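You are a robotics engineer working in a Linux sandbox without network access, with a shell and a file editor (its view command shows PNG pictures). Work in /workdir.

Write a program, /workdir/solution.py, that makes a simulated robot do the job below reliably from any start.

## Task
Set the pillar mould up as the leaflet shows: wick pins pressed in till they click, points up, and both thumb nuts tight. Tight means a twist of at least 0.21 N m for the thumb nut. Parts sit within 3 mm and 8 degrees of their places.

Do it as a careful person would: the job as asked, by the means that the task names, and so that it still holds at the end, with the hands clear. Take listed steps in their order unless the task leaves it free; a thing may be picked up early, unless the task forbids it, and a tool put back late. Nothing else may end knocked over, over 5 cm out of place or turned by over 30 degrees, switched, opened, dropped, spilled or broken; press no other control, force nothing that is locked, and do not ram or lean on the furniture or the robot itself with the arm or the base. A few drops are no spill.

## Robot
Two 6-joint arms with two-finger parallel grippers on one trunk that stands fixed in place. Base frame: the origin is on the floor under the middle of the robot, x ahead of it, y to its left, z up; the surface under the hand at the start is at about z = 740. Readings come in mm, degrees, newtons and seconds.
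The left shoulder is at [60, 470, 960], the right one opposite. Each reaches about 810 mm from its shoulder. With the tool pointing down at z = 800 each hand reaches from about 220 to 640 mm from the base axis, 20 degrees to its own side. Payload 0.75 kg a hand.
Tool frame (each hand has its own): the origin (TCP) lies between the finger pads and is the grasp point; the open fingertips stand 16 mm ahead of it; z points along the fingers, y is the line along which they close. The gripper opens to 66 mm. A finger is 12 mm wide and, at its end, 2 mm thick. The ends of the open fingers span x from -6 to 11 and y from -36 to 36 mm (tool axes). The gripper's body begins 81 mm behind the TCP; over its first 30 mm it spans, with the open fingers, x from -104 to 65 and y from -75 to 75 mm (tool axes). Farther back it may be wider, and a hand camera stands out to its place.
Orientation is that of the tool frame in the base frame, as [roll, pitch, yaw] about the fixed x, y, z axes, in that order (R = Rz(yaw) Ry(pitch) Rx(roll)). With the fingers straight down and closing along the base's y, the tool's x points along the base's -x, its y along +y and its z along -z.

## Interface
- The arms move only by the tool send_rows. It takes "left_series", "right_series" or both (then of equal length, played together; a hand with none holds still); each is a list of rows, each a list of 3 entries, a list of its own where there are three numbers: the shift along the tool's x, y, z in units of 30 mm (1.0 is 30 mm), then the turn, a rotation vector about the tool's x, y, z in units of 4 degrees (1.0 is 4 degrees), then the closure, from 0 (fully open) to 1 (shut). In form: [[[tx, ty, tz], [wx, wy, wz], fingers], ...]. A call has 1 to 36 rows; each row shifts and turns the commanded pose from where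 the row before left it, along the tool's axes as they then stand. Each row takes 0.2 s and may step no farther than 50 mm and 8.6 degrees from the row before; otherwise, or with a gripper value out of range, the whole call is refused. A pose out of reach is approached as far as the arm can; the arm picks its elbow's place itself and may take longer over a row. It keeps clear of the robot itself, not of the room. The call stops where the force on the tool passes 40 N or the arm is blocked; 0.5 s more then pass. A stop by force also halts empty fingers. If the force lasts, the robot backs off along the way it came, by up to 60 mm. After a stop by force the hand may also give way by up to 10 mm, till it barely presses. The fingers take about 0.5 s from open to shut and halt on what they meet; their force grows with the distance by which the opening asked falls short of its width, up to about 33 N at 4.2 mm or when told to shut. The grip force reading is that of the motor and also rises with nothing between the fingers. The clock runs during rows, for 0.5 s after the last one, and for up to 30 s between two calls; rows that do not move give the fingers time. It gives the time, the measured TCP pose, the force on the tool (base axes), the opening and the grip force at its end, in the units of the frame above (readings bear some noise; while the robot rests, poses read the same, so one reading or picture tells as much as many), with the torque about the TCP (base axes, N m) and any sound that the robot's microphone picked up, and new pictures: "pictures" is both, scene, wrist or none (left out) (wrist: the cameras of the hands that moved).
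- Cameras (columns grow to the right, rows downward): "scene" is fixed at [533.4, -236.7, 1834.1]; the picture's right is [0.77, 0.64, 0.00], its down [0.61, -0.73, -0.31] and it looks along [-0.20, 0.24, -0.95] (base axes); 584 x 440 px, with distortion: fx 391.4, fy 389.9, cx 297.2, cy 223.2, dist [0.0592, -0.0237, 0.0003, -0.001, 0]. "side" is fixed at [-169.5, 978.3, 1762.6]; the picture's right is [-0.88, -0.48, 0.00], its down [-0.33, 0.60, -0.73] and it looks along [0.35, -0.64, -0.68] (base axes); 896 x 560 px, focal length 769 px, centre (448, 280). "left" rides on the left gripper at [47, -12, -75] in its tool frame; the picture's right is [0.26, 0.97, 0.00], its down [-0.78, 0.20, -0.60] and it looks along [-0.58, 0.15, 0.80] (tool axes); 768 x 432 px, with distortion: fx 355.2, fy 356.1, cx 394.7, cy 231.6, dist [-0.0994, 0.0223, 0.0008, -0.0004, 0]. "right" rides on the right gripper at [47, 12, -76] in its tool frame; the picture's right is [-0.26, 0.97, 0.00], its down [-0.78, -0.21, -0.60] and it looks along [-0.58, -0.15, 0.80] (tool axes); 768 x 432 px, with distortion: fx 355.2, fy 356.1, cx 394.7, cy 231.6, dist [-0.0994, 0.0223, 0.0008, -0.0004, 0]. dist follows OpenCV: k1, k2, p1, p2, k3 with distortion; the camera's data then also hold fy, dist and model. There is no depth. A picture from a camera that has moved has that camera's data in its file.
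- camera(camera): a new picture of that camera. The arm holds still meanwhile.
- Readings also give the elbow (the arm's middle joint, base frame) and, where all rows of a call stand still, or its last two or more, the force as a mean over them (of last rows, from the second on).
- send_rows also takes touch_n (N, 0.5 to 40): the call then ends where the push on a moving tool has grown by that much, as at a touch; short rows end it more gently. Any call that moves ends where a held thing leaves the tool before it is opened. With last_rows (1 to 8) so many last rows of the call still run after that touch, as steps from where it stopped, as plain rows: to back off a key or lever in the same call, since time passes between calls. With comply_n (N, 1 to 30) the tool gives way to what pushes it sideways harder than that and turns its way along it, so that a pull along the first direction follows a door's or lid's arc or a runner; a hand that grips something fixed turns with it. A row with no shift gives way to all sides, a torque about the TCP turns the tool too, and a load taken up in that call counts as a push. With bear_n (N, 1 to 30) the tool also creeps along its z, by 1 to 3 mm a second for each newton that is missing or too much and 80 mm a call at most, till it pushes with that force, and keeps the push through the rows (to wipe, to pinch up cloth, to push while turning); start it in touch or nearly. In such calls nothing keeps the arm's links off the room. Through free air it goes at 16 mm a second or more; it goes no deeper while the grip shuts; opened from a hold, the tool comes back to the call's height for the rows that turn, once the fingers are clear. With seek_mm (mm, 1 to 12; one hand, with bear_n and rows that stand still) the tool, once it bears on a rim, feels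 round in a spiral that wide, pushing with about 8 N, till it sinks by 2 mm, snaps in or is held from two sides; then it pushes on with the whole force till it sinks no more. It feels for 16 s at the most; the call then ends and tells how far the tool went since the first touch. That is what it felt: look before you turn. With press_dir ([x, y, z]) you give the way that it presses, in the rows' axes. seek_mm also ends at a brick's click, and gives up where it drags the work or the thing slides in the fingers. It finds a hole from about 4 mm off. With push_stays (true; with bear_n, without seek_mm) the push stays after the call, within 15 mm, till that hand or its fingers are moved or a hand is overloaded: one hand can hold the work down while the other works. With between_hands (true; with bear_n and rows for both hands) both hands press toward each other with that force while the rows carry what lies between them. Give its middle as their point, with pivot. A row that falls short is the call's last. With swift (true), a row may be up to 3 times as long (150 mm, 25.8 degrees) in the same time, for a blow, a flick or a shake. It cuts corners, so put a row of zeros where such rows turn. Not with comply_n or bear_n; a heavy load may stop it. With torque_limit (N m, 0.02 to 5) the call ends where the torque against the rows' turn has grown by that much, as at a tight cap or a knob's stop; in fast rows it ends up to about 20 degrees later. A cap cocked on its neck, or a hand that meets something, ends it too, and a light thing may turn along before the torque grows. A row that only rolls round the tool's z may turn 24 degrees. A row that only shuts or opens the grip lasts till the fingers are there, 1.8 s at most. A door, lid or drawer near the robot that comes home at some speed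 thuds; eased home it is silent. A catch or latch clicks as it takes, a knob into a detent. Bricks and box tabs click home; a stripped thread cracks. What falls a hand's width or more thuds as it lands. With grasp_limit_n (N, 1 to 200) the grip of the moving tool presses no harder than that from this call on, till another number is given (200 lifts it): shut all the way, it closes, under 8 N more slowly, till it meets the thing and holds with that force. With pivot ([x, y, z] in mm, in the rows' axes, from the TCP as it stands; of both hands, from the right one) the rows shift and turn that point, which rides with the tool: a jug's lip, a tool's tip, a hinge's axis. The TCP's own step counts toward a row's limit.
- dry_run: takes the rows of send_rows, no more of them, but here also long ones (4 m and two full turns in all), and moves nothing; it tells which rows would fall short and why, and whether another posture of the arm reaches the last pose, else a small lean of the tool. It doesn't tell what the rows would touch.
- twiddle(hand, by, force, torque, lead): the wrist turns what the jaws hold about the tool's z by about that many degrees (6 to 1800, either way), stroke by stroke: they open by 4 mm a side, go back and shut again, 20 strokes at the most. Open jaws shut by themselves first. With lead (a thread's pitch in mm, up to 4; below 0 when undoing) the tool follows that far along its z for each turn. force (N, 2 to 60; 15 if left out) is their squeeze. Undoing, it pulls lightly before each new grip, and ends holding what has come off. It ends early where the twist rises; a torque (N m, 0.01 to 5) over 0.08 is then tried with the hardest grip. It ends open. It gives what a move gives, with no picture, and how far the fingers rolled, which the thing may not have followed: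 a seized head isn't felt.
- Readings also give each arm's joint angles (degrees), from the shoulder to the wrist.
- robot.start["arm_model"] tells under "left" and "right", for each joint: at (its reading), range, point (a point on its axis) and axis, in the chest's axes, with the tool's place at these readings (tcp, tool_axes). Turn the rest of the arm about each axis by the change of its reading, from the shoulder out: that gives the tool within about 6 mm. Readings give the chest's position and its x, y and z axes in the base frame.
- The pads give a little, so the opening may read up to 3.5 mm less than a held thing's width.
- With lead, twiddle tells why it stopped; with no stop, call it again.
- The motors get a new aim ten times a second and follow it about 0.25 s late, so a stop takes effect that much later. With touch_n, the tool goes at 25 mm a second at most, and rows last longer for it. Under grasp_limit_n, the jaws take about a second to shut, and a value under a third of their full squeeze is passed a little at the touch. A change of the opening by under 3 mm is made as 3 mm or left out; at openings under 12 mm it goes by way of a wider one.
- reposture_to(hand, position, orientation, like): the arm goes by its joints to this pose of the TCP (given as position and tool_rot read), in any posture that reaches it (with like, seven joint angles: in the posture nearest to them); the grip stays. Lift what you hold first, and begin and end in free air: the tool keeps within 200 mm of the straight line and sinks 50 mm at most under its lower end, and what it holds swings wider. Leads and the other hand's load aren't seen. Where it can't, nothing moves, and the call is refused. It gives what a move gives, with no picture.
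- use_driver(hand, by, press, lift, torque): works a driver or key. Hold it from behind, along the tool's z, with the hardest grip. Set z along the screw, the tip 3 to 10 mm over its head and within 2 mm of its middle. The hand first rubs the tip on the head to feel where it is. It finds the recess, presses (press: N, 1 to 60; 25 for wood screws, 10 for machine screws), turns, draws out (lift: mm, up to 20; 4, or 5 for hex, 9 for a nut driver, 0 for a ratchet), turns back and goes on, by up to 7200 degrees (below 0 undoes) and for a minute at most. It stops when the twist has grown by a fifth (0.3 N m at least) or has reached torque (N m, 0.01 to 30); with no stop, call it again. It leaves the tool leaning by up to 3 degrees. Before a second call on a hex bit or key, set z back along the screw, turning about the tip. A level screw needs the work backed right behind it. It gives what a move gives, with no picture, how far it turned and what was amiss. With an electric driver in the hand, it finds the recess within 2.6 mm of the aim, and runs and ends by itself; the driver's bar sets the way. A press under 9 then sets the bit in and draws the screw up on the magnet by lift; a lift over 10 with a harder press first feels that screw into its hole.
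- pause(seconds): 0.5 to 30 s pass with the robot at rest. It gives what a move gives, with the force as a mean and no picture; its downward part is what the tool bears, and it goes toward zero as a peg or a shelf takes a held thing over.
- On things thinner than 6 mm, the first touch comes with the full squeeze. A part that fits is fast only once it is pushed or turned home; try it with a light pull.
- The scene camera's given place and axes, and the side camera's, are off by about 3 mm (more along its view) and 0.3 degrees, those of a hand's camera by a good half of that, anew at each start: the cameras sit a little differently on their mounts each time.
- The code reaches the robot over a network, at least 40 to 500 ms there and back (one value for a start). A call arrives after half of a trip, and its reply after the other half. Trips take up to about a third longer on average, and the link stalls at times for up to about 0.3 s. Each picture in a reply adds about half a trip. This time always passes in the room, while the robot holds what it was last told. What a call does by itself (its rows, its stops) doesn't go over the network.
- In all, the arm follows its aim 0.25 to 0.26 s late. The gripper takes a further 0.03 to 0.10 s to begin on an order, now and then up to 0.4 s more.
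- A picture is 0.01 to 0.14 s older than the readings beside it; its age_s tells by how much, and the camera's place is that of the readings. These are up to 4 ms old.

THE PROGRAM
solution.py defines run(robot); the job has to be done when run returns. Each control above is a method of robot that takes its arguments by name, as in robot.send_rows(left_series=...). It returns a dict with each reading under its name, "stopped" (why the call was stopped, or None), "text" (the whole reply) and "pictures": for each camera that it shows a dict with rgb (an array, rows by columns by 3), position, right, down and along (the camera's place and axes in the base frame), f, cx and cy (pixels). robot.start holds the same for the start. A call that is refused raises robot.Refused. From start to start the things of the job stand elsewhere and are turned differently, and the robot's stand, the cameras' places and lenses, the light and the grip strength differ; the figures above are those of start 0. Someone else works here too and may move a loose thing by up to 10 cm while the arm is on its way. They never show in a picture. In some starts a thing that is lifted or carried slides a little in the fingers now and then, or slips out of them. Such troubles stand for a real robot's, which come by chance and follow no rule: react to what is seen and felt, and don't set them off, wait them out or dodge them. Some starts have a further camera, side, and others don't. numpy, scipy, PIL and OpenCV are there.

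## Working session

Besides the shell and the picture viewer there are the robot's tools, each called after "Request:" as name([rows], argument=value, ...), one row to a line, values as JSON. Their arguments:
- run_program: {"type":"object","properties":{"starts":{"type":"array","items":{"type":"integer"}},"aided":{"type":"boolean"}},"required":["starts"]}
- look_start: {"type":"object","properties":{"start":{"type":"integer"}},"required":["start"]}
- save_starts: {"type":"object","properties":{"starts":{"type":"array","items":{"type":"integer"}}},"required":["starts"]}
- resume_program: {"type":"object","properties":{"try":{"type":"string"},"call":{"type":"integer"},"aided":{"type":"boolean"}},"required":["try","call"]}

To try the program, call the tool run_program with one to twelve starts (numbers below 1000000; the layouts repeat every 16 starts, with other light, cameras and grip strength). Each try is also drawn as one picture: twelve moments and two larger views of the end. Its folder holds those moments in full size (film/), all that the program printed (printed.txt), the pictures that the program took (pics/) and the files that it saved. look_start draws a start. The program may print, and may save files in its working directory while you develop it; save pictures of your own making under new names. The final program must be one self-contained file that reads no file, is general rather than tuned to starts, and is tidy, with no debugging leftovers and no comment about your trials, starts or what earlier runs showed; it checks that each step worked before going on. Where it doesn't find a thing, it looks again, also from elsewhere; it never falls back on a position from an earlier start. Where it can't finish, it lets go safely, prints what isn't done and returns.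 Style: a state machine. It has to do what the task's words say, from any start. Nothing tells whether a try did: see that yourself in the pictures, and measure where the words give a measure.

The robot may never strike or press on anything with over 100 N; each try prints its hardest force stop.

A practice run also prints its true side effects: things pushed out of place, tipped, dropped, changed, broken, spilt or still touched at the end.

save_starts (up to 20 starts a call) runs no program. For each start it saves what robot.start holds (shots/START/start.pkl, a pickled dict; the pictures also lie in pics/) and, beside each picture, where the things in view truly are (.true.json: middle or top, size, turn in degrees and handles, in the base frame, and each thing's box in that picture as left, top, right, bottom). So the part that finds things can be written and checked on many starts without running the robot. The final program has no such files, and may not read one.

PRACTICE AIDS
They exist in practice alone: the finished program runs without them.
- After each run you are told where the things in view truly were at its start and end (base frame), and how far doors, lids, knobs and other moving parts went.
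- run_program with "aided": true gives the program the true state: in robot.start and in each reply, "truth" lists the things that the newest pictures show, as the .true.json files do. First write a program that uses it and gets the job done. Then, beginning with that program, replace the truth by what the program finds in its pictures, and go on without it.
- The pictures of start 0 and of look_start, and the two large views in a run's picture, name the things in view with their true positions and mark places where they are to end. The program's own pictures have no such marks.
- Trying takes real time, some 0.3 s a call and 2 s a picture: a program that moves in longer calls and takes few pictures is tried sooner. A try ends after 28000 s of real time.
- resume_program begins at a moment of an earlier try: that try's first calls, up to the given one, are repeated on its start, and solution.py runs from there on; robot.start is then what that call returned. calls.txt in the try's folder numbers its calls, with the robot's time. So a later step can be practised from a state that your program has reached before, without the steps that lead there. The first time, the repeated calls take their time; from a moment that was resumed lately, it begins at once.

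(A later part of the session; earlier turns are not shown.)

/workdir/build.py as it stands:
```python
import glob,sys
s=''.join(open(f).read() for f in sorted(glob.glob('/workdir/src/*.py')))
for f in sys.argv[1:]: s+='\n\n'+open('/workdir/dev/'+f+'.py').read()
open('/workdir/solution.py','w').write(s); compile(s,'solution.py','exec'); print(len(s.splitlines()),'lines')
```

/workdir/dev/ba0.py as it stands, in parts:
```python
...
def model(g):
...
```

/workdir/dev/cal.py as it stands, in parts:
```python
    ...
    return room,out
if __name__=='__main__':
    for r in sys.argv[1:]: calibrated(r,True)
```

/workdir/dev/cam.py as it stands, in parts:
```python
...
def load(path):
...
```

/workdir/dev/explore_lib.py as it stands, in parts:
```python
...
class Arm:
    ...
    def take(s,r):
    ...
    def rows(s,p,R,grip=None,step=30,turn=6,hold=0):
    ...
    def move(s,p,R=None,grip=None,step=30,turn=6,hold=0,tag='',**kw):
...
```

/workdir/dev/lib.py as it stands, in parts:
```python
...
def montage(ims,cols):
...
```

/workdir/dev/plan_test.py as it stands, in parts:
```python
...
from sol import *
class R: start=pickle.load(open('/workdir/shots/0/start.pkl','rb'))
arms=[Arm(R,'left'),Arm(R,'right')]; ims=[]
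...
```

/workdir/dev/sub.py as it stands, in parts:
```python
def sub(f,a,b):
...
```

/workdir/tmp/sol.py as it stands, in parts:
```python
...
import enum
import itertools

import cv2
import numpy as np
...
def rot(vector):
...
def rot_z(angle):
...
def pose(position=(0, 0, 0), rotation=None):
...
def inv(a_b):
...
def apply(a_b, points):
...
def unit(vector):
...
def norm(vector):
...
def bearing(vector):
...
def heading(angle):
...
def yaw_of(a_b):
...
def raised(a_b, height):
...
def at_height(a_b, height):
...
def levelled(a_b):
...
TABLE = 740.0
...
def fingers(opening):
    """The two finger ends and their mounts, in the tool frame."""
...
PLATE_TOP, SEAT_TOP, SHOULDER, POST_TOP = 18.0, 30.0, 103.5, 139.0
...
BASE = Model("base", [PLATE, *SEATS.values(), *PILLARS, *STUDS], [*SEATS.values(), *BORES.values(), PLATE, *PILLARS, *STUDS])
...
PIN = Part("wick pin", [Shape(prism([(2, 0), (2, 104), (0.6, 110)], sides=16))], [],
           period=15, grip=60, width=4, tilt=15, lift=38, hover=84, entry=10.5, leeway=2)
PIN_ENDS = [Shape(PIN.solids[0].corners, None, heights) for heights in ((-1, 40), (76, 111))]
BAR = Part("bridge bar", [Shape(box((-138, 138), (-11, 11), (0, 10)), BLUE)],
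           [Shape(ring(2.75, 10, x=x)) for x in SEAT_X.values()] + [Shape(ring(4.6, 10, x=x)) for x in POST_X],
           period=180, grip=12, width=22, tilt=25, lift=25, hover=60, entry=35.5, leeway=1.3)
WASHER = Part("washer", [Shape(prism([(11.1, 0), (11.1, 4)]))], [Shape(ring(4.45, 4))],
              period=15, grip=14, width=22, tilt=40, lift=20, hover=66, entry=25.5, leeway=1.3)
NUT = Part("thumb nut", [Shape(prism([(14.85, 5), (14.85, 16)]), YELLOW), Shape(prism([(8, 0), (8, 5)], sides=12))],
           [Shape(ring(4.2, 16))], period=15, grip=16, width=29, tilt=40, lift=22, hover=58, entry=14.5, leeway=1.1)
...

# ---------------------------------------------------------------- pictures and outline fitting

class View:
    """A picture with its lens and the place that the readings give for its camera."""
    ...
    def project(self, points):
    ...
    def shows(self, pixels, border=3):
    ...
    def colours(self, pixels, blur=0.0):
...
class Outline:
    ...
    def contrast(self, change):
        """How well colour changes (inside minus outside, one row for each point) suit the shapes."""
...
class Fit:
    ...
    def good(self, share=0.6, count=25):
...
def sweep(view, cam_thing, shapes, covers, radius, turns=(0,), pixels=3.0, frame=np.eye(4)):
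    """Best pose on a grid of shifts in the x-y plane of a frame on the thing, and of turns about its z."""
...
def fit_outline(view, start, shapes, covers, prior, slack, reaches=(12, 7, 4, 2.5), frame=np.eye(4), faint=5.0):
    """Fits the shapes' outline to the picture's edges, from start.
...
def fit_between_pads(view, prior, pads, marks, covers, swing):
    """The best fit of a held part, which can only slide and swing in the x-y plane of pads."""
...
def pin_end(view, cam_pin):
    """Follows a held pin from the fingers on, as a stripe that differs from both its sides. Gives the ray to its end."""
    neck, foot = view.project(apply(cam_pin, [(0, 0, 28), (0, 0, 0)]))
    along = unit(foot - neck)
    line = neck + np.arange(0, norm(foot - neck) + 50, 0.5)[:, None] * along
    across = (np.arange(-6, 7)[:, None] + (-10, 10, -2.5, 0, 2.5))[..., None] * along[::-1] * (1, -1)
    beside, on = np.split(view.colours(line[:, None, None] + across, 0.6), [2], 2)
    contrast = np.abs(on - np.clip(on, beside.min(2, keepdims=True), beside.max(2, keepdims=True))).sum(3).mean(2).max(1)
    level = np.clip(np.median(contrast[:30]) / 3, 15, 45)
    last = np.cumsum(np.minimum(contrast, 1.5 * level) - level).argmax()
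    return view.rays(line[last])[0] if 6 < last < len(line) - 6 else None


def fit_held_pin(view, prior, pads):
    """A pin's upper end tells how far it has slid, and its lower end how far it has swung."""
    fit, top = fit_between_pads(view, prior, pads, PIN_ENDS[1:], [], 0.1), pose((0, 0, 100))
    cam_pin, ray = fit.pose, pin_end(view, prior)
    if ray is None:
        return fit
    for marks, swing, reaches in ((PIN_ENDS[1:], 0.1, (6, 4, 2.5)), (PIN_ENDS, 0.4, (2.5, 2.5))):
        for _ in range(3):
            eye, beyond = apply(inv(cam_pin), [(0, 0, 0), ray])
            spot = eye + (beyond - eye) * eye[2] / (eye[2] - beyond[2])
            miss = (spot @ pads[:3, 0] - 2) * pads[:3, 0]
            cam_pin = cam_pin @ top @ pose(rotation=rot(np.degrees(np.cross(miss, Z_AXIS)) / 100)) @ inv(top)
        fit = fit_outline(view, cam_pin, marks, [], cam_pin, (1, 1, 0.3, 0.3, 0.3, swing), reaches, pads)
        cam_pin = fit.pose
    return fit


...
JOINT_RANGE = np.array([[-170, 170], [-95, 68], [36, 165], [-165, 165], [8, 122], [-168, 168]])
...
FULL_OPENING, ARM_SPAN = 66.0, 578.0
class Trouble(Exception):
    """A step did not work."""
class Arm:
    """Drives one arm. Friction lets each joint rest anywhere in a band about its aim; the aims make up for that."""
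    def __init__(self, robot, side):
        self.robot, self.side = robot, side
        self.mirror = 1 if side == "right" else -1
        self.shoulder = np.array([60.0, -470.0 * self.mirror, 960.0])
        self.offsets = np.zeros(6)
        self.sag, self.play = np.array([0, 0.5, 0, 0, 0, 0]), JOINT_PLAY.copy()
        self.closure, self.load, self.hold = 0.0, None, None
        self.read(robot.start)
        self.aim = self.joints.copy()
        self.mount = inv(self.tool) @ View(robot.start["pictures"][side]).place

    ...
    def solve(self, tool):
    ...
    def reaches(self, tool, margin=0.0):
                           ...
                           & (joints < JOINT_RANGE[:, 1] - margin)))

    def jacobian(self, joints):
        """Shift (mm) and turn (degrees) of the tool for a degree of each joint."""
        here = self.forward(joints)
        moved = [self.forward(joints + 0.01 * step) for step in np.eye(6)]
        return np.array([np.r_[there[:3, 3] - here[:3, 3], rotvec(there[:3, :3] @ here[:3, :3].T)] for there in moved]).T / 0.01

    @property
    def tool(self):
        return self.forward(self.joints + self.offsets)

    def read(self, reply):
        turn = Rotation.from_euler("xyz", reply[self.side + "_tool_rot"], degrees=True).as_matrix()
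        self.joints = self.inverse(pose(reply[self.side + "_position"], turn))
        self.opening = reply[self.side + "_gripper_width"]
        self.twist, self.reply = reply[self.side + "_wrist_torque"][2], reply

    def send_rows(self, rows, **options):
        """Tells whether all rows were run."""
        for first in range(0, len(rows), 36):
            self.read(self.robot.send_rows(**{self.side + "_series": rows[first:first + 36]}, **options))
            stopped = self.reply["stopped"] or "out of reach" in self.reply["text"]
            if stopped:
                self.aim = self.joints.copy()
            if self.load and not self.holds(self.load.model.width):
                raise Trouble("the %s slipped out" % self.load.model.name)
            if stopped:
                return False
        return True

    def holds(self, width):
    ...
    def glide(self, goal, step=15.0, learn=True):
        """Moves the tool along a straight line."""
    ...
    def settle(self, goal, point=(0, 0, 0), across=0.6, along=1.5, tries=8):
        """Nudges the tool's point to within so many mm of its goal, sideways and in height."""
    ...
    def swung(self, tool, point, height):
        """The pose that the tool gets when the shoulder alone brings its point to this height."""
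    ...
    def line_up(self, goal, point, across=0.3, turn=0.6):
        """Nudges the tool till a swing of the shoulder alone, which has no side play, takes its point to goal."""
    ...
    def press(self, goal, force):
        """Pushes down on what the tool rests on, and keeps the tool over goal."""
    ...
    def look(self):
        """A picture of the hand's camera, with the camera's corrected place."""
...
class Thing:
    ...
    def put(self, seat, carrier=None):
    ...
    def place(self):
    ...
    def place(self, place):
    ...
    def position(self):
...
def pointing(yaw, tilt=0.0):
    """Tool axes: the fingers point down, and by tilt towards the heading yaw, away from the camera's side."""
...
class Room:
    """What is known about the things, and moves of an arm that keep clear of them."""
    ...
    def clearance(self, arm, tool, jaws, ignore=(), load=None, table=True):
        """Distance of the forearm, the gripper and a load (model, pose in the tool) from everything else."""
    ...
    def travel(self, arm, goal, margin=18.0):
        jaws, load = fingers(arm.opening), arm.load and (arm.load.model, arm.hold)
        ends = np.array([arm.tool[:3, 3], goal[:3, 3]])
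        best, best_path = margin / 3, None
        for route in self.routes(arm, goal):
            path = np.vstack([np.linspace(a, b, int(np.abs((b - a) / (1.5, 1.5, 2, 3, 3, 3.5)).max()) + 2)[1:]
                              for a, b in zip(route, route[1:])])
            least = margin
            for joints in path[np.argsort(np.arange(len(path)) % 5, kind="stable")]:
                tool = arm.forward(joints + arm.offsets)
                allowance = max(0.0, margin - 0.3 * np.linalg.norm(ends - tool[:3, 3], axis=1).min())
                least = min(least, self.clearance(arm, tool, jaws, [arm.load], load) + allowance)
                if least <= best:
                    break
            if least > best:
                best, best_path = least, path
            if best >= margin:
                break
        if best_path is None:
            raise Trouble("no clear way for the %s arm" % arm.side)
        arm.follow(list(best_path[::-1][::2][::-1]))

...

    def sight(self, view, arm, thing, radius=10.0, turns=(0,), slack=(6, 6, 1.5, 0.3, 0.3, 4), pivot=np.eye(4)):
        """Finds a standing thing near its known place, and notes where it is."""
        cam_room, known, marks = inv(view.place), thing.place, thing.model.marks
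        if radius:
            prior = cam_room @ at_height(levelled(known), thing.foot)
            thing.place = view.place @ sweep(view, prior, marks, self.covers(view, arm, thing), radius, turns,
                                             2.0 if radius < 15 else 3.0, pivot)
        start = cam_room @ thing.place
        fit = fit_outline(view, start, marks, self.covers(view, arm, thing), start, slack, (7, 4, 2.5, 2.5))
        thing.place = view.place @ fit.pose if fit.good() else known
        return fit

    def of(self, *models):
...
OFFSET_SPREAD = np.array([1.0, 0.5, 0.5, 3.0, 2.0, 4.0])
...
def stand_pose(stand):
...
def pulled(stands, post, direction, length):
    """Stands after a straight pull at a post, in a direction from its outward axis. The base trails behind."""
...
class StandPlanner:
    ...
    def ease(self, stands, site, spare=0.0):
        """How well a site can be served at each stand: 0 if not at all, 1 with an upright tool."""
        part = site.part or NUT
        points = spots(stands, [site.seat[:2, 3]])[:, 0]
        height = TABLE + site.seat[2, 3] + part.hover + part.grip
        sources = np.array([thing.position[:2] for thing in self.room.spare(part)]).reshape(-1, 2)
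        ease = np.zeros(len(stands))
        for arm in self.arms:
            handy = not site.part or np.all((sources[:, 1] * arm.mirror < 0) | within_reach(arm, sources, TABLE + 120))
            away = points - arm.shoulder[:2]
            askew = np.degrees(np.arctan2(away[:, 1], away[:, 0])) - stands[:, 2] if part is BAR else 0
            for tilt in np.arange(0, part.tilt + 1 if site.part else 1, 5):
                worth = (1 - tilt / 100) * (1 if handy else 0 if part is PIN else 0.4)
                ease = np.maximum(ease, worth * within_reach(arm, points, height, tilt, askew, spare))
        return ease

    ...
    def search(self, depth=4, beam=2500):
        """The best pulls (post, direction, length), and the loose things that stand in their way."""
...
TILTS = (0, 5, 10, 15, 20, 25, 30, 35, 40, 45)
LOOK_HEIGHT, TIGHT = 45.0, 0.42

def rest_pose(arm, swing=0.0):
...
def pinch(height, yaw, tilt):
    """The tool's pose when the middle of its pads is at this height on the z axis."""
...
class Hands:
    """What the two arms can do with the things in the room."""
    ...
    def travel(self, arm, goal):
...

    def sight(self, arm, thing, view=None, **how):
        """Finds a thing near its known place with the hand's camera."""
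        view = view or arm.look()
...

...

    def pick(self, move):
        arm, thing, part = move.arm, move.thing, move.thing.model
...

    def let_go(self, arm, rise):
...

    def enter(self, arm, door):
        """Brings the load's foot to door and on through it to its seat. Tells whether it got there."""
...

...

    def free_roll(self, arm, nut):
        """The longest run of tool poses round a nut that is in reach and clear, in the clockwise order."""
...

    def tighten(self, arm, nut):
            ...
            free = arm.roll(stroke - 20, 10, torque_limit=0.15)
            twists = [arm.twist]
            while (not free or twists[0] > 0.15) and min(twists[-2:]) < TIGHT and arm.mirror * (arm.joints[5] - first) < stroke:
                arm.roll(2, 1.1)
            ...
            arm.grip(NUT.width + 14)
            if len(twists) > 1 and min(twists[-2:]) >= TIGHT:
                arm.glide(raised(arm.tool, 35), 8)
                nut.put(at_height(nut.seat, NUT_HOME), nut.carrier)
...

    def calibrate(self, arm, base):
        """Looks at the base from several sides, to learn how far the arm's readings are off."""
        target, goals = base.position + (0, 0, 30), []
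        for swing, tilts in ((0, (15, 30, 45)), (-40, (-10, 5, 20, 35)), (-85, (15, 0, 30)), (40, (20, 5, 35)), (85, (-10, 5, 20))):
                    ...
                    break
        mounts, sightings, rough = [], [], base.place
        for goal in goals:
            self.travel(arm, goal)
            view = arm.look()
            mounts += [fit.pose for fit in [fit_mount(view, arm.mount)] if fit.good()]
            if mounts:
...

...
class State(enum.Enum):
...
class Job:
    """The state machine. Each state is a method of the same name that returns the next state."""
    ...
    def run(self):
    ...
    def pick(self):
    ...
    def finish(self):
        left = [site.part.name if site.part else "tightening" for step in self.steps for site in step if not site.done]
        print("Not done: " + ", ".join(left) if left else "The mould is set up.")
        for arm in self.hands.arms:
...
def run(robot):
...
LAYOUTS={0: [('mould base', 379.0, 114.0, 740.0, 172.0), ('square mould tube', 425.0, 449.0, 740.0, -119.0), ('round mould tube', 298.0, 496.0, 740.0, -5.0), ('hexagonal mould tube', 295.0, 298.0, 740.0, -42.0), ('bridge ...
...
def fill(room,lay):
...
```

View /workdir/tmp/a.png

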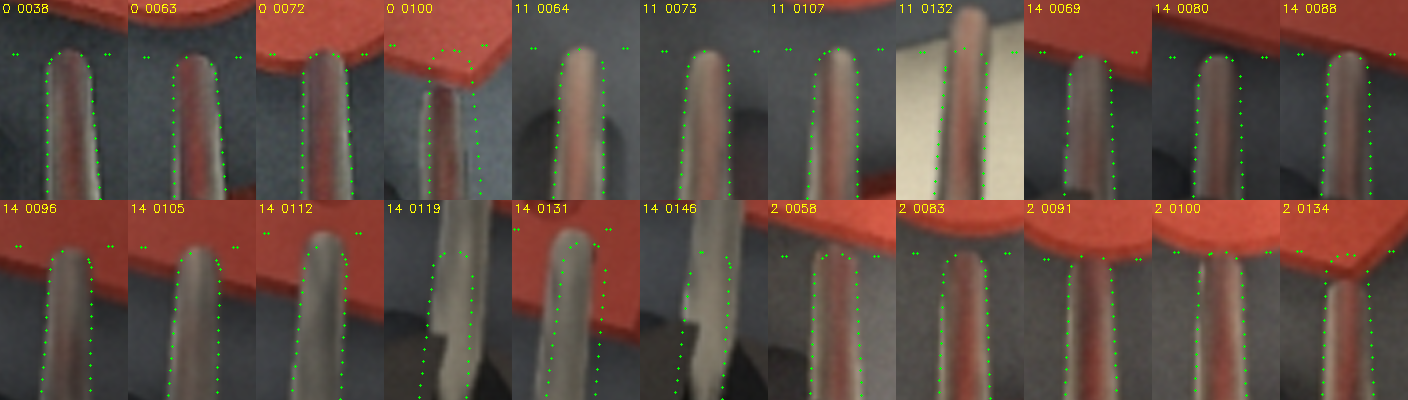

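```bash
cd /workdir/dev && python3 - <<'EOF'
from sub import sub
sub('src/25_held.py',"""    level = np.clip(np.median(contrast[:30]) / 3, 15, 45)
    last = np.cumsum(np.minimum(contrast, 1.5 * level) - level).argmax()""","""    level = np.clip(np.median(contrast[:30]) / 3, 15, 30)
    last = np.cumsum(np.minimum(contrast, 2.2 * level) - level).argmax()""")
sub('src/10_models.py',"grip=60, width=4, tilt=15, lift=38, hover=84","grip=64, width=4, tilt=15, lift=38, hover=106")
sub('src/30_arm.py',"""        self.closure, self.load, self.hold = 0.0, None, None
""","""        self.closure, self.load, self.hold, self.clicked = 0.0, None, None, False
""")
sub('src/30_arm.py',"""        self.twist, self.reply = reply[self.side + "_wrist_torque"][2], reply
""","""        self.twist = reply[self.side + "_wrist_torque"][2]
""")
sub('src/30_arm.py',"""            self.read(self.robot.send_rows(**{self.side + "_series": rows[first:first + 36]}, **options))
            stopped = self.reply["stopped"] or "out of reach" in self.reply["text"]
""","""            reply = self.robot.send_rows(**{self.side + "_series": rows[first:first + 36]}, **options)
            self.read(reply)
            self.clicked |= bool(re.search("heard.*(snap|click)", reply["text"]))
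            stopped = reply["stopped"] or "out of reach" in reply["text"]
""")
sub('src/00_head.py',"import itertools\n","import itertools\nimport re\n")
sub('src/40_room.py',"""pivot=np.eye(4)):
        \"\"\"Finds a standing""","""pivot=np.eye(4), share=0.6):
        \"\"\"Finds a standing""")
sub('src/40_room.py',"""        thing.place = view.place @ fit.pose if fit.good() else known
        return fit
""","""        thing.place = view.place @ fit.pose if fit.good(share) else known
        return fit.good(share)
""")
s=open('/workdir/src/60_skills.py').read()
def cut(s,a,b,new):
    i=s.index(a); j=s.index(b,i) if b else len(s); return s[:i]+new+s[j:]
s=cut(s,"    def sight(self, arm, thing","    def pick(",'''    def sight(self, arm, thing, view=None):
        """Finds a thing near its known place with the hand's camera."""
        view = view or arm.look()
        if thing.model is PIN:
            covers, prior = self.room.covers(view, arm, thing), inv(view.place) @ thing.place
            start = sweep(view, prior, PIN.marks, covers, 4, pixels=2.0)
            fit = fit_outline(view, start, PIN.marks, covers, prior, (1.5, 1.5, 1, 2, 2, 0.01), (9, 6, 4, 2.5), pose((0, 0, 26)))
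            if fit.good():
                thing.place = view.place @ fit.pose
                return
        elif self.room.sight(view, arm, thing):
            return
        raise Trouble("the %s is not where it was" % thing.model.name)

    def viewpoints(self, arm, target):
        """Poses of the tool from which its camera looks at a point, each from another side."""
        for swing, tilts in ((0, (15, 30, 45)), (-40, (-10, 5, 20, 35)), (-85, (15, 0, 30)), (40, (20, 5, 35)), (85, (-10, 5, 20))):
            for share, tilt, distance in itertools.product((1, 0.8, 0.6, 0.4, 0.2), tilts, (300, 360, 430)):
                axes = pointing(bearing(target - arm.shoulder) + swing * share, tilt)
                goal = pose(target - axes @ (unit((-0.4, -0.11 * arm.mirror, 0.9)) * distance + arm.mount[:3, 3]), axes)
                if arm.reaches(goal, 3) and self.room.clearance(arm, goal, fingers(FULL_OPENING), [arm.load], arm.cargo) > 45:
                    yield goal
                    break

    def inspect(self, thing, arms, **how):
        """Goes to see a thing whole, from elsewhere if need be. Tells whether it was found."""
        for arm in arms:
            for goal in itertools.islice(self.viewpoints(arm, thing.position + (0, 0, 30)), 2):
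                self.travel(arm, goal)
                if self.room.sight(arm.look(), arm, thing, share=0.75, **how):
                    return True
        return False

    def check_hold(self, arm, view, backdrop=True):
        """Finds how the load sits between the fingers. A pin's swing shows only against a plain backdrop."""
        prior, pads = inv(arm.mount) @ arm.hold, inv(arm.hold) @ pose((2, 0, 10), rot((90, 0, 0)))
        if arm.load.model is PIN:
            fit = fit_held_pin(view, prior, pads, pin_end(view, prior) if backdrop else None)
        else:
            fit = fit_between_pads(view, prior, pads, arm.load.model.marks, self.room.covers(view, arm, arm.load), 2)
        if fit.good(0.5, 15):
            arm.hold = arm.mount @ fit.pose
        return fit

''')
s=cut(s,"    def enter(","    def free_roll(",'''    def hover(self, arm, base, seat):
        """Holds the load over its seat, and finds both. A pin is held so high that its end shows against the bare plate."""
        def goal():
            tool = base.place @ seat @ inv(arm.hold)
            ray = tool[:3, :3] @ (arm.hold - arm.mount)[:3, 3]
            return raised(tool, min(part.hover, -ray[2] / norm(ray[:2]) * BARE_PLATE) if part is PIN else part.hover)

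        part = arm.load.model
        self.travel(arm, goal())
        for _ in range(4):
            view = arm.look()
            self.check_hold(arm, view)
            self.sight(arm, base, view)
            if norm(((goal() - arm.tool) @ arm.hold)[:3, 3] * (1, 1, 0.3)) < (3 if part is PIN else 8):
                break
            arm.glide(goal(), 6)
            arm.settle(goal(), arm.hold[:3, 3], 2, 4)

    def enter(self, arm, door):
        """Brings the load's foot to door and on through it to its seat. Tells whether it got there."""
        part, foot, goal = arm.load.model, arm.hold[:3, 3], door @ inv(arm.hold)
        arm.clicked = False
        arm.glide(arm.swung(goal, foot, door[2, 3] + 7), 3)
        arm.line_up(goal, foot, part.leeway / 3, 0.2 if part is BAR else 0.8)
        arm.follow([arm.solve(arm.swung(arm.tool, foot, door[2, 3] + height)) for height in (2, 0, -1.5)], False)
        arm.glide(raised(goal, -4 if part is PIN else -7), 2, False)
        if part is PIN:
            return self.click(arm, goal)
        if arm.tool[2, 3] > goal[2, 3] - 3.5:
            return False
        home = at_height(arm.tool, goal[2, 3] - part.entry)
        arm.glide(raised(home, 2.5 if part is WASHER else 0.5), 3, False)
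        return arm.tool[2, 3] < home[2, 3] + 6

    def click(self, arm, door):
        """Presses a pin home. It is pressed hard only once it is in its bore, where it cannot swing away."""
        over = arm.tool
        for force, depth in ((1, 0), (2, 1), (3, 1.3), (4, 2), (6, 2), (8, 2), (10, 2), (12, 2)):
            if not arm.clicked and depth < door[2, 3] - arm.tool[2, 3] < 20:
                arm.press(over, force)
        return arm.clicked

    def fit(self, arm, base, seat):
        """Sets the load on its seat on the base."""
        part = arm.load.model
        for offset in ((0, 0), (0, 0), (1, 0), (-1, 0), (0, 0), (0, 1), (0, -1)):
            self.hover(arm, base, seat)
            shift, hold = pose(rot_z(yaw_of(arm.tool)) @ (*offset, 0) * part.leeway), arm.hold
            arm.glide(raised(shift @ base.place @ seat, part.entry + 16) @ inv(hold), 6)
            view = arm.look()
            self.check_hold(arm, view, backdrop=False)
            if norm(arm.hold[:3, 3] - hold[:3, 3]) < 1.5:
                arm.hold = hold
            elif part is PIN:
                continue
            self.room.sight(view, arm, base, radius=0, slack=(0.7, 0.7, 0.3, 0.05, 0.05, 0.2))
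            if self.enter(arm, raised(shift @ base.place @ seat, part.entry)):
                arm.load.put(seat, base)
                self.let_go(arm, max(POST_TOP - seat[2, 3] - part.grip + 25, 30))
                return
            arm.glide(at_height(arm.tool @ arm.hold, TABLE + seat[2, 3] + part.entry + 20) @ inv(arm.hold), 5)
        raise Trouble("the %s would not go on" % part.name)

    def pull(self, base, post, direction, length):
        """Slides the base by one of its posts, with a pad behind the post where that can be done."""
        def path(height, yaw, tilt):
            start = np.array([[*base.position[:2], yaw_of(base.place)]])
            return [stand_pose(pulled(start, post, direction, part)[0]) @ pose((post, 0, 0)) @ pinch(height, yaw, tilt)
                    for part in np.linspace(0, length + 3, int(length / 7) + 2)]

        nuts = [nut for nut in self.room.of(NUT) if nut.carrier is base and abs(nut.seat[0, 3] - post) < 10]
        handles = [(nuts[0].seat[2, 3] + 9, NUT.width)] if nuts else [(78, 17.8), (129, 8)]
        options, force = [], unit(heading(direction) * (1, 0.4, 0))
        for arm, (height, width), tilt, yaw in itertools.product(self.arms, handles, (0, 15, 30, 45), range(0, 360, 15)):
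            tools, rise = path(height, yaw, tilt), POST_TOP + 25 - height
            checks = [raised(tools[0], rise), raised(tools[-1], rise), tools[0], tools[len(tools) // 2], tools[-1]]
            if all(arm.reaches(tool, 2) for tool in checks) and np.ptp([arm.solve(tool)[5] for tool in checks]) < 150:
                jaws, riders = fingers(width + 18), [thing for thing in self.room.things if base in (thing, thing.carrier)]
                space = min(self.room.clearance(arm, tools[0], jaws, [base] + nuts),
                            *(self.room.clearance(arm, tool, jaws, riders) - 10 for tool in checks))
                if space > 2:
                    cost = tilt / 20 + height / 50 + (arm.solve(checks[3])[5] / 110) ** 2 + 10 / min(space, 10)
                    options.append((cost + 5 * (force @ heading(yaw)) ** 2, arm, width, rise, (height, yaw, tilt)))
        if not options:
            return False
        _, arm, width, rise, grasp = min(options, key=lambda option: option[0])
        arm.grip(FULL_OPENING)
        self.travel(arm, raised(path(*grasp)[0], rise))
        self.sight(arm, base)
        tools, tool_base = path(*grasp), inv(path(*grasp)[0]) @ base.place
        arm.grip(width + 18)
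        arm.settle(raised(tools[0], rise), across=2.5, along=5)
        arm.glide(raised(tools[0], 2), 8)
        arm.settle(tools[0], across=1.2, along=2)
        arm.grip(0)
        for first in range(1, len(tools), 6):
            if not arm.holds(width) or norm(arm.tool[:3, 3] - tools[first - 1][:3, 3]) > 16:
                break
            arm.follow([arm.solve(tool) for tool in tools[first:first + 6]], False)
            base.place = at_height(levelled(arm.tool @ tool_base), TABLE)
        arm.press(arm.tool, 0)
        arm.grip(width + 18)
        arm.glide(raised(arm.tool, rise), 8)
        arm.grip(FULL_OPENING)
        if not self.inspect(base, [arm], radius=16, turns=range(-24, 25, 2), pivot=pose((post, 0, 0))):
            raise Trouble("the base is not where it was pulled to")
        return True

''')
s=cut(s,"        target, goals = base.position","            self.travel(arm, goal)\n            view = arm.look()\n            mounts",'''        mounts, sightings, rough = [], [], base.place
        for goal in list(self.viewpoints(arm, base.position + (0, 0, 30))):
''')
s=s.replace("LOOK_HEIGHT, TIGHT = 45.0, 0.42","LOOK_HEIGHT, BARE_PLATE = 45.0, 36.0\nTIGHT, TIGHT_ENOUGH = 0.42, 0.33")
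s=s.replace("""            if len(twists) > 1 and min(twists[-2:]) >= TIGHT:
""","""            if min(twists[-2:]) >= TIGHT or min(twists[-8:]) >= TIGHT_ENOUGH:
""").replace("""            twists = [arm.twist]
            while (not free or twists[0] > 0.15) and""","""            twists = [0, arm.twist]
            while (not free or twists[1] > 0.15) and""")
open('/workdir/src/60_skills.py','w').write(s)
sub('src/25_held.py',"def fit_held_pin(view, prior, pads):\n    \"\"\"A pin's upper end tells how far it has slid, and its lower end how far it has swung.\"\"\"","def fit_held_pin(view, prior, pads, ray):\n    \"\"\"A pin's upper end tells how far it has slid, and the ray to its lower end how far it has swung.\"\"\"")
sub('src/25_held.py',"""    fit, top = fit_between_pads(view, prior, pads, PIN_ENDS[1:], [], 0.1), pose((0, 0, 100))
    cam_pin, ray = fit.pose, pin_end(view, prior)
""","""    fit = fit_between_pads(view, prior, pads, PIN_ENDS[1:], [], 0.1)
    cam_pin, top = fit.pose, pose((0, 0, 100))
""")
sub('src/30_arm.py',"""    def read(self, reply):""","""    @property
    def cargo(self):
        return self.load and (self.load.model, self.hold)

    def read(self, reply):""")
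sub('src/40_room.py',"""        jaws, load = fingers(arm.opening), arm.load and (arm.load.model, arm.hold)
        ends = np.array([arm.tool[:3, 3], goal[:3, 3]])""","""        jaws, ends = fingers(arm.opening), np.array([arm.tool[:3, 3], goal[:3, 3]])""")
sub('src/40_room.py',"[arm.load], load) + allowance","[arm.load], arm.cargo) + allowance")
sub('src/55_plan.py',"""        height = TABLE + site.seat[2, 3] + part.hover + part.grip
""","""        height = TABLE + site.seat[2, 3] + part.hover + part.grip
""")
EOF
cat > mock.py <<'EOF'
# offline run of the whole job with ideal skills: tests the planning only
from lib import *
import sol
class R:
    start=pickle.load(open('/workdir/shots/0/start.pkl','rb'))
    class Refused(Exception): pass
def follow(s,path,learn=True):
    for j in path:
        if np.any((j<JOINT_RANGE[:,0])|(j>JOINT_RANGE[:,1])): raise Trouble('range %s %s'%(sys._getframe(2).f_code.co_name,j.round()))
    s.joints=np.array(path[-1]); s.aim=s.joints.copy()
def grip(s,o): s.load=None; s.opening=o or 20
Arm.follow=follow; Arm.grip=grip; Arm.press=lambda s,*a:None; Arm.look=lambda s:None; Arm.holds=lambda s,w:setattr(s,'opening',w) or True
def roll(s,a,*x,**k): s.joints=s.joints+np.r_[np.zeros(5),s.mirror*a]; s.twist=0.5; return False
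Arm.roll=roll; Arm.settle=lambda s,g,*a,**k:follow(s,[s.solve(g)]); Arm.line_up=lambda *a:None
Hands.sight=lambda *a,**k:None; Hands.check_hold=lambda *a,**k:None; Hands.click=lambda *a:True; Hands.sits=lambda *a:True
def sight(s,view,arm,th,**k):
    if 'pivot' in k: th.place=th.place@k['pivot']@pose(np.r_[rng.normal(0,2,2),0],rot_z(rng.normal(0,3)))@inv(k['pivot'])
    return True
Room.sight=sight
def survey(s):
    fill(s.room,[(n,x+rng.normal(0,2),y+rng.normal(0,2),z,a+rng.normal(0,1)) for n,x,y,z,a in LAYOUTS[N]]); s.base=s.room.of(BASE)[0]
    for a in s.hands.arms: a.offsets=rng.normal(0,1,6)*OFFSET_SPREAD*0.7; a.joints=a.solve(rest_pose(a)); out.append('v%d'%len(list(s.hands.viewpoints(a,s.base.position+(0,0,30)))))
    return State.CHOOSE
Job.survey=survey; Job.recover=lambda s:State.FINISH
ch=Job.choose
def choose(s):
    r=ch(s)
    if r is State.PULL: out.append('P%d/%d/%d'%s.next_pull)
    if r is State.PICK: out.append(s.move.arm.side[0].upper()+s.move.thing.model.name.replace('wick ','').replace('bridge ','').replace('thumb ','')[:3]+'%d'%round(np.degrees(np.arccos(-s.move.take[2,2])))+('' if s.site else '>%d,%d'%tuple(s.spot[:2,3])))
    if r is State.TIGHTEN: out.append('T')
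    return r
Job.choose=choose; sol.print=lambda *a:out.append('\n   !!'+' '.join(a)[:90] if 'is set up' not in a[0] else 'OK')
if __name__=='__main__':
  for n in map(int,sys.argv[1:]):
    N=n%16; rng=np.random.default_rng(n); out=[]; t0=time.time(); J=Job(R); J.run(); print(n,'%ds'%(time.time()-t0),*out,np.r_[J.base.position[:2],yaw_of(J.base.place)].round(),flush=True)
EOF
(python3 mock.py 0 1 2 3 4 5 6 7 > ../tmp/m1.txt 2>&1 &) ; sleep 3; python3 mock.py 8 9 10 11 12 13 14 15 > ../tmp/m2.txt 2>&1; sleep 20; cat ../tmp/m1.txt ../tmp/m2.txt
```

```text
0 14s v5 v5 Lpin0 Lpin0 Lpin0 Lsqu0 Lrou0 Lhex0 P-122/-90/135 P-122/-90/75 
   !!choose: no way to go on was found 
   !!Not done: bridge bar, washer, washer, thumb nut, thumb nut, tightening, tightening [360.   0. 128.]
1 5s v5 v5 
   !!choose: no way to go on was found 
   !!Not done: wick pin, wick pin, wick pin, square tube, round tube, hexagonal tube, bridge ba [537.   6.  60.]
2 11s v5 v5 P-122/-15/90 P-122/30/30 Lpin0 Lpin0 Lpin0 Lsqu0 Lrou0 Lhex5 P122/-15/180 
   !!choose: no way to go on was found 
   !!Not done: bridge bar, washer, washer, thumb nut, thumb nut, tightening, tightening [374. -45. -94.]
3 36s v5 v5 P122/105/120 P-122/15/30 P122/60/75 Lpin0 Lpin0 Lpin0 Lsqu0 Lrou0 Lhex0 P122/90/135 P-122/15/135 
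   !!choose: no way to go on was found 
   !!Not done: bridge bar, washer, washer, thumb nut, thumb nut, tightening, tightening [389.  44.  92.]
4 7s v5 v5 P122/-75/90 P-122/-90/60 P-122/-120/105 Lpin0 Lpin0 Lpin0 Lrou0 Lhex0 
   !!choose: no way to go on was found 
   !!Not done: square tube, bridge bar, washer, washer, thumb nut, thumb nut, tightening, tight [444. 188.  90.]
5 15s v5 v5 Lrou0>580,400 P122/-105/30 Lpin20 Lpin30 
   !!choose: no way to go on was found 
   !!Not done: wick pin, square tube, round tube, hexagonal tube, bridge bar, washer, washer, t [508. -23. 176.]
6 4s v5 v5 
   !!choose: no way to go on was found 
   !!Not done: wick pin, wick pin, wick pin, square tube, round tube, hexagonal tube, bridge ba [ 529. -123.  -86.]
7 55s v5 v5 Lsqu0>480,120 P-122/-90/165 P122/-120/180 P-122/0/135 Lpin0 Lpin0 Lpin0 Lsqu0 Lrou0 Lhex15 P122/30/180 Rbar0>600,-420 Rbar0>600,-420 Rbar0>600,-420 Rbar0>600,-420 Rbar0>600,-420 Rbar0>600,-420 Rbar0>600,-420 Rbar0>600,-420 Rbar0>600,-420 Rbar0>600,-420 Rbar0>600,-420 Rbar0>600,-420 Rbar0>600,-420 Rbar0>600,-420 Rbar0>600,-420 Rbar0>600,-420 Rbar0>600,-420 Rbar0>600,-420 Rbar0>600,-420 Rbar0>600,-420 Rbar0>600,-420 Rbar0>600,-420 Rbar0>600,-420 Rbar0>600,-420 Rbar0>600,-420 Rbar0>600,-420 Rbar0>600,-420 Rbar0>600,-420 Rbar0>600,-420 Rbar0>600,-420 Rbar0>600,-420 Rbar0>600,-420 Rbar0>600,-420 Rbar0>600,-420 Rbar0>600,-420 Rbar0>600,-420 Rbar0>600,-420 Rbar0>600,-420 Rbar0>600,-420 Rbar0>600,-420 Rbar0>600,-420 Rbar0>600,-420 Rbar0>600,-420 Rbar0>600,-420 Rbar0>600,-420 Rbar0>600,-420 Rbar0>600,-420 Rbar0>600,-420 Rbar0>600,-420 
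   !!Not done: bridge bar, washer, washer, thumb nut, thumb nut, tightening, tightening [ 324. -104.  -79.]
8 18s v5 v5 Lhex0>500,440 P-122/-15/180 P122/-90/60 Lpin0 Lpin0 Lpin0 Lsqu0 Lrou0 Lhex0 P122/-30/150 
   !!choose: no way to go on was found 
   !!Not done: bridge bar, washer, washer, thumb nut, thumb nut, tightening, tightening [416.  37. -90.]
9 5s v5 v5 Lpin0 Lpin0 Lpin0 Lsqu0 Lrou0 Lhex0 P122/15/210 
   !!choose: no way to go on was found 
   !!Not done: bridge bar, washer, washer, thumb nut, thumb nut, tightening, tightening [326.  23. -87.]
10 25s v5 v5 P-122/15/150 P122/-75/105 Lpin0 Lpin0 Lpin0 Lsqu0 Lrou0 Lhex30>360,200 Lhex0 P122/45/195 P-122/105/120 Rbar0>580,-300 
   !!choose: no way to go on was found 
   !!Not done: bridge bar, washer, washer, thumb nut, thumb nut, tightening, tightening [384. -16. -87.]
11 46s v5 v5 P-122/30/195 Lpin5 Lpin5 Lpin10 Lsqu0 Lrou0 Lhex0 P122/30/240 P-122/105/135 Rbar0>520,-280 Rbar0>520,-280 Rbar0>520,-280 Rbar0>520,-280 Rbar0>520,-280 Rbar0>520,-280 Rbar0>520,-280 Rbar0>520,-280 Rbar0>520,-280 Rbar0>520,-280 Rbar0>520,-280 Rbar0>520,-280 Rbar0>520,-280 Rbar0>520,-280 Rbar0>520,-280 Rbar0>520,-280 Rbar0>520,-280 Rbar0>520,-280 Rbar0>520,-280 Rbar0>520,-280 Rbar0>520,-280 Rbar0>520,-280 Rbar0>520,-280 Rbar0>520,-280 Rbar0>520,-280 Rbar0>520,-280 Rbar0>520,-280 Rbar0>520,-280 Rbar0>520,-280 Rbar0>520,-280 Rbar0>520,-280 Rbar0>520,-280 Rbar0>520,-280 Rbar0>520,-280 Rbar0>520,-280 Rbar0>520,-280 Rbar0>520,-280 Rbar0>520,-280 Rbar0>520,-280 Rbar0>520,-280 Rbar0>520,-280 Rbar0>520,-280 Rbar0>520,-280 Rbar0>520,-280 Rbar0>520,-280 Rbar0>520,-280 Rbar0>520,-280 Rbar0>520,-280 Rbar0>520,-280 Rbar0>520,-280 Rbar0>520,-280 
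   !!Not done: bridge bar, washer, washer, thumb nut, thumb nut, tightening, tightening [389. -84. -63.]
12 66s v5 v5 Lrou0>580,320 Lhex0>400,400 P122/-75/225 P122/-45/90 P-122/-105/150 P122/45/45 Lpin0 Lpin0 Lpin0 Lsqu0 Lrou0 Lhex0 P-122/30/240 P122/0/45 Rbar0>400,-340 Rbar0>400,-340 Rbar0>400,-340 Rbar0>400,-340 Rbar0>400,-340 Rbar0>400,-340 Rbar0>400,-340 Rbar0>400,-340 Rbar0>400,-340 Rbar0>400,-340 Rbar0>400,-340 Rbar0>400,-340 Rbar0>400,-340 Rbar0>400,-340 Rbar0>400,-340 Rbar0>400,-340 Rbar0>400,-340 Rbar0>400,-340 Rbar0>400,-340 Rbar0>400,-340 Rbar0>400,-340 Rbar0>400,-340 Rbar0>400,-340 Rbar0>400,-340 Rbar0>400,-340 Rbar0>400,-340 Rbar0>400,-340 Rbar0>400,-340 Rbar0>400,-340 Rbar0>400,-340 Rbar0>400,-340 Rbar0>400,-340 Rbar0>400,-340 Rbar0>400,-340 Rbar0>400,-340 Rbar0>400,-340 Rbar0>400,-340 Rbar0>400,-340 Rbar0>400,-340 Rbar0>400,-340 Rbar0>400,-340 Rbar0>400,-340 Rbar0>400,-340 Rbar0>400,-340 Rbar0>400,-340 Rbar0>400,-340 
   !!Not done: bridge bar, washer, washer, thumb nut, thumb nut, tightening, tightening [451. -35. 108.]
13 138s v5 v5 P122/-75/105 P-122/-75/45 P122/45/60 P122/-60/45 P-122/-75/105 P-122/-45/15 P-122/105/15 P122/90/30 Lpin0 Lpin0 Lpin0 Lrou0 Lhex0 Lsqu15 P-122/45/180 P122/120/75 Rbar0>360,-260 Rbar0>360,-260 Rbar0>360,-260 Rbar0>360,-260 Rbar0>360,-260 Rbar0>360,-260 Rbar0>360,-260 Rbar0>360,-260 Rbar0>360,-260 Rbar0>360,-260 Rbar0>360,-260 Rbar0>360,-260 Rbar0>360,-260 Rbar0>360,-260 Rbar0>360,-260 Rbar0>360,-260 Rbar0>360,-260 Rbar0>360,-260 Rbar0>360,-260 Rbar0>360,-260 Rbar0>360,-260 Rbar0>360,-260 Rbar0>360,-260 Rbar0>360,-260 Rbar0>360,-260 Rbar0>360,-260 Rbar0>360,-260 Rbar0>360,-260 Rbar0>360,-260 Rbar0>360,-260 Rbar0>360,-260 Rbar0>360,-260 Rbar0>360,-260 Rbar0>360,-260 Rbar0>360,-260 Rbar0>360,-260 Rbar0>360,-260 Rbar0>360,-260 Rbar0>360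,-260 Rbar0>360,-260 Rbar0>360,-260 Rbar0>360,-260 Rbar0>360,-260 Rbar0>360,-260 
   !!Not done: bridge bar, washer, washer, thumb nut, thumb nut, tightening, tightening [430. -19.  95.]
14 8s v5 v5 P122/-15/180 P122/0/90 Lpin0 Lpin0 Lpin0 Lhex0 Lsqu5 Lrou20>460,100 Lrou0 P-122/0/240 
   !!choose: no way to go on was found 
   !!Not done: bridge bar, washer, washer, thumb nut, thumb nut, tightening, tightening [ 351. -146.   92.]
15 6s v5 v5 P-122/-45/45 Lpin0 Lpin0 Lpin0 Lsqu0 Lhex5 Lrou20>600,360 Lrou0 P122/-15/225 
   !!choose: no way to go on was found 
   !!Not done: bridge bar, washer, washer, thumb nut, thumb nut, tightening, tightening [336. -95. -88.]
```

```bash
cd /workdir/dev && sed -i 's/def choose(s):/def choose(s):\n    s.choices_left=min(s.choices_left,32)/' mock.py && python3 plan_test.py 2>&1 | cut -c1-200
```

```text
0 0.0s [] [] [379. 114. 172.] [1.0, 1.0, 1.0, 1.0, 1.0, 1.0]
0 4.9s [(-122, -75, 75), (-122, -105, 135)] [] [353.  16. 126.] [0.9, 1.0, 0.75, 1.0, 0.75, 1.0, 1.0]
1 4.0s [(122, 90, 210), (122, -15, 90)] ['square tube'] [436. 184.  99.] [1.0, 1.0, 1.0, 1.0, 1.0, 0.4]
1 0.3s [(-122, 0, 180), (-122, -30, 240)] [] [ 416. -218.   81.] [1.0, 1.0, 1.0, 1.0, 1.0, 1.0, 1.0]
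2 0.1s [(-122, -15, 105), (122, -90, 30)] [] [377. 120. -91.] [1.0, 1.0, 1.0, 1.0, 1.0, 1.0]
2 0.7s [(122, 0, 150)] [] [375. -30. -91.] [1.0, 0.7, 1.0, 0.7, 1.0, 1.0, 1.0]
3 1.5s [(-122, 60, 60), (122, 90, 150), (-122, -105, 45)] [] [435. 125.  57.] [1.0, 1.0, 1.0, 1.0, 1.0, 1.0]
3 5.8s [(-122, 45, 105), (122, 120, 105)] [] [375.   9.  95.] [0.9, 1.0, 0.65, 1.0, 0.65, 1.0, 1.0]
4 0.6s [(122, -75, 75), (-122, -105, 165), (122, 15, 60)] [] [453. 195.  91.] [1.0, 1.0, 1.0, 1.0, 1.0, 1.0]
4 3.4s [(122, -15, 45)] [] [458. 239.  89.] [0.4, 0.4, 0.4, 0.4, 0.4, 1.0, 1.0]
5 0.1s [(122, -105, 90), (122, -75, 195), (-122, -75, 75), (122, -15, 105)] ['round tube'] [ 448.  202. -256.] [1.0, 1.0, 1.0, 1.0, 1.0, 1.0]
5 0.8s [(-122, -45, 90), (-122, -15, 120)] [] [413.  11.  86.] [0.85, 1.0, 0.4, 1.0, 0.4, 1.0, 1.0]
6 2.7s [(-122, 0, 30), (-122, 15, 60), (-122, 0, 210)] ['round tube'] [470. 166. -80.] [1.0, 1.0, 0.95, 1.0, 1.0, 0.0]
6 0.1s [(122, -15, 195), (122, -15, 210)] [] [ 442. -232.  -96.] [1.0, 1.0, 1.0, 1.0, 1.0, 1.0, 1.0]
7 4.0s [(-122, -90, 180), (122, -105, 165), (-122, 0, 165)] ['square tube'] [274.  55. -87.] [1.0, 1.0, 1.0, 1.0, 1.0, 1.0]
7 0.0s [(122, 0, 180)] [] [ 283. -124.  -87.] [1.0, 1.0, 1.0, 1.0, 1.0, 1.0, 1.0]
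8 1.7s [(-122, -15, 165), (122, -105, 60)] ['hexagonal tube'] [431. 185. -76.] [1.0, 1.0, 1.0, 1.0, 1.0, 1.0]
8 3.1s [(122, -45, 150)] [] [395.  59. -95.] [0.75, 0.4, 1.0, 0.4, 1.0, 1.0, 1.0]
9 0.0s [] [] [300. 229. -92.] [1.0, 1.0, 1.0, 1.0, 1.0, 1.0]
9 0.2s [(122, 15, 225)] [] [332.   9. -83.] [1.0, 0.7, 1.0, 0.7, 1.0, 1.0, 1.0]
10 3.3s [(-122, 15, 150), (122, -75, 120)] [] [ 465.  145. -128.] [1.0, 1.0, 1.0, 1.0, 1.0, 0.4]
10 5.2s [(122, 45, 180), (-122, 120, 105)] [] [390. -42. -84.] [1.0, 0.75, 1.0, 0.75, 1.0, 1.0, 1.0]
11 0.0s [(-122, 30, 195)] [] [ 454.  160. -111.] [1.0, 1.0, 1.0, 1.0, 1.0, 1.0]
11 3.0s [(122, 15, 225), (-122, 120, 105)] [] [361. -91. -80.] [1.0, 0.9, 1.0, 0.9, 1.0, 1.0, 1.0]
12 3.1s [(122, -75, 135), (122, -15, 30), (122, -45, 240)] ['round tube', 'hexagonal tube'] [433. 199. 111.] [1.0, 1.0, 1.0, 1.0, 1.0, 1.0]
12 0.1s [(-122, -45, 180), (-122, 0, 225)] [] [ 398. -182.   88.] [1.0, 1.0, 1.0, 1.0, 1.0, 1.0, 1.0]
13 2.2s [(122, -90, 120), (122, 15, 240), (-122, -105, 30)] [] [567. 356.  80.] [1.0, 1.0, 1.0, 1.0, 1.0, 1.0]
13 3.4s [(-122, 15, 195), (-122, -45, 210), (122, 120, 120)] [] [398. -13.  89.] [0.95, 1.0, 0.65, 1.0, 0.65, 1.0, 1.0]
14 0.2s [(122, -15, 165), (122, 0, 90)] [] [322.  83.  90.] [1.0, 1.0, 1.0, 1.0, 1.0, 1.0]
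14 0.0s [(-122, 0, 210)] [] [ 321. -127.   90.] [1.0, 1.0, 1.0, 1.0, 1.0, 1.0, 1.0]
15 0.0s [(-122, -45, 45)] [] [361. 127. -81.] [1.0, 1.0, 1.0, 1.0, 1.0, 1.0]
15 0.2s [(122, -45, 75), (122, 0, 210)] [] [ 334. -142.  -92.] [1.0, 1.0, 1.0, 1.0, 1.0, 1.0, 1.0]
```

View /workdir/tmp/a.png

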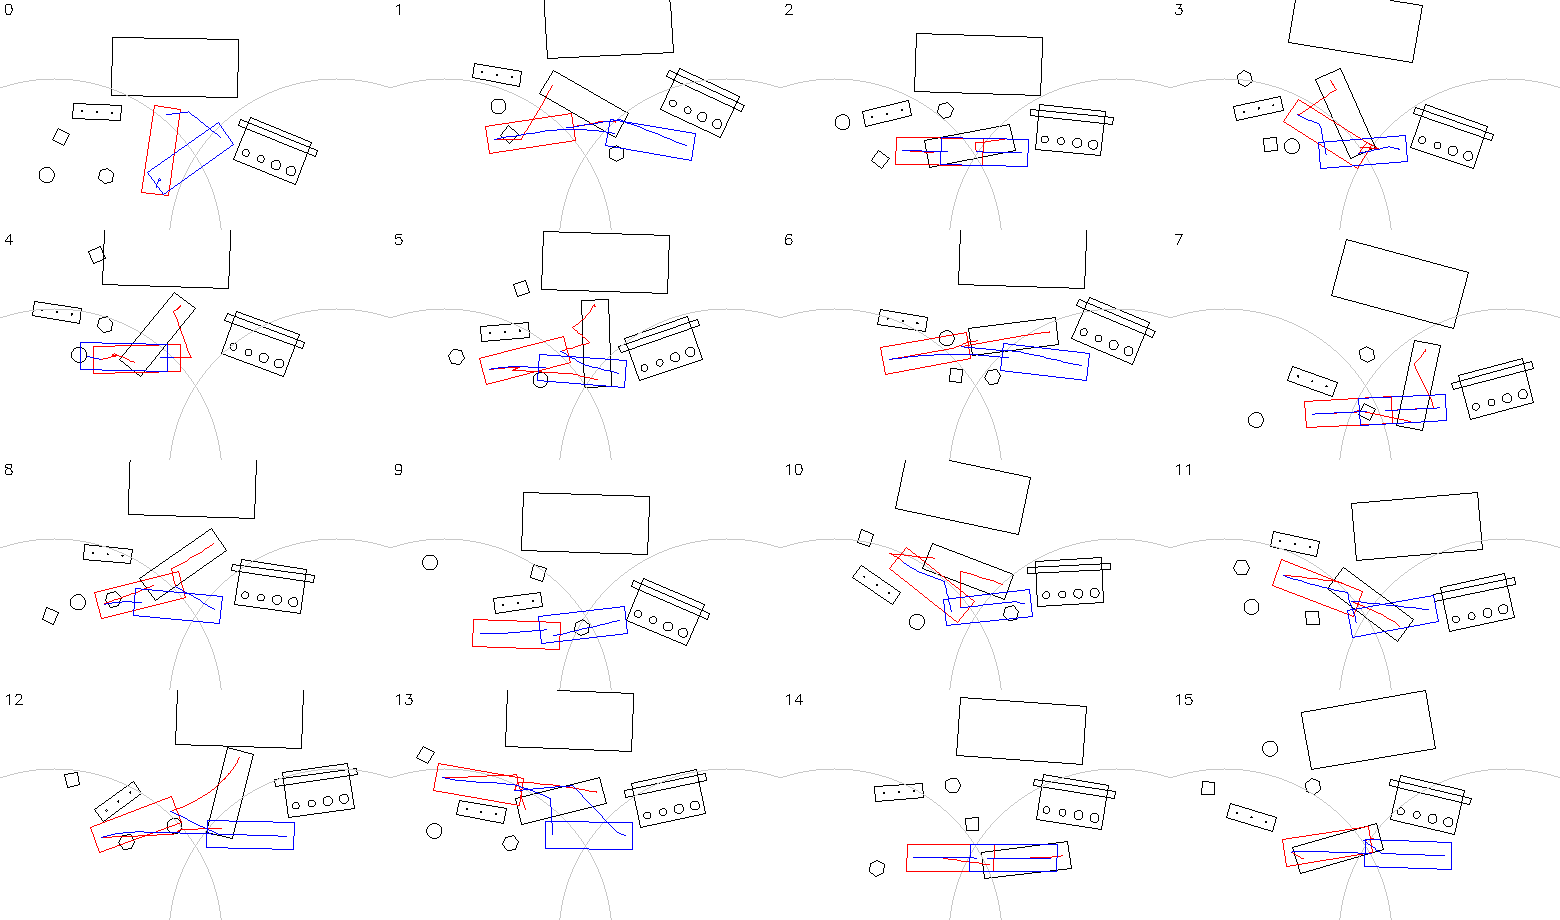

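```bash
cd /workdir/dev && cat > top.py <<'EOF'
from lib import *
def top(v,z,cell=5.0):
    xs=np.arange(1050,100,-cell); ys=np.arange(850,-850,-cell); P=np.stack([*np.meshgrid(xs,ys,indexing='ij'),np.full((len(xs),len(ys)),TABLE+z)],-1)
    px=v.project(apply(inv(v.place),P)); return (v.colours(px)*v.shows(px,0)[...,None])[:,:,::-1].astype(np.uint8).copy()
if __name__=='__main__':
    ims=[]
    for n in map(int,sys.argv[2:]):
        st=pickle.load(open(f'/workdir/shots/{n}/start.pkl','rb')); im=top(View(st['pictures'][sys.argv[1]]),0,4.5); cv2.putText(im,str(n)+('s' if 'side' in st['pictures'] else ''),(2,14),0,0.5,(0,255,0)); ims.append(im)
    montage(ims,4)
EOF
python3 top.py scene $(seq 0 15)
```

```text
(no output)
```

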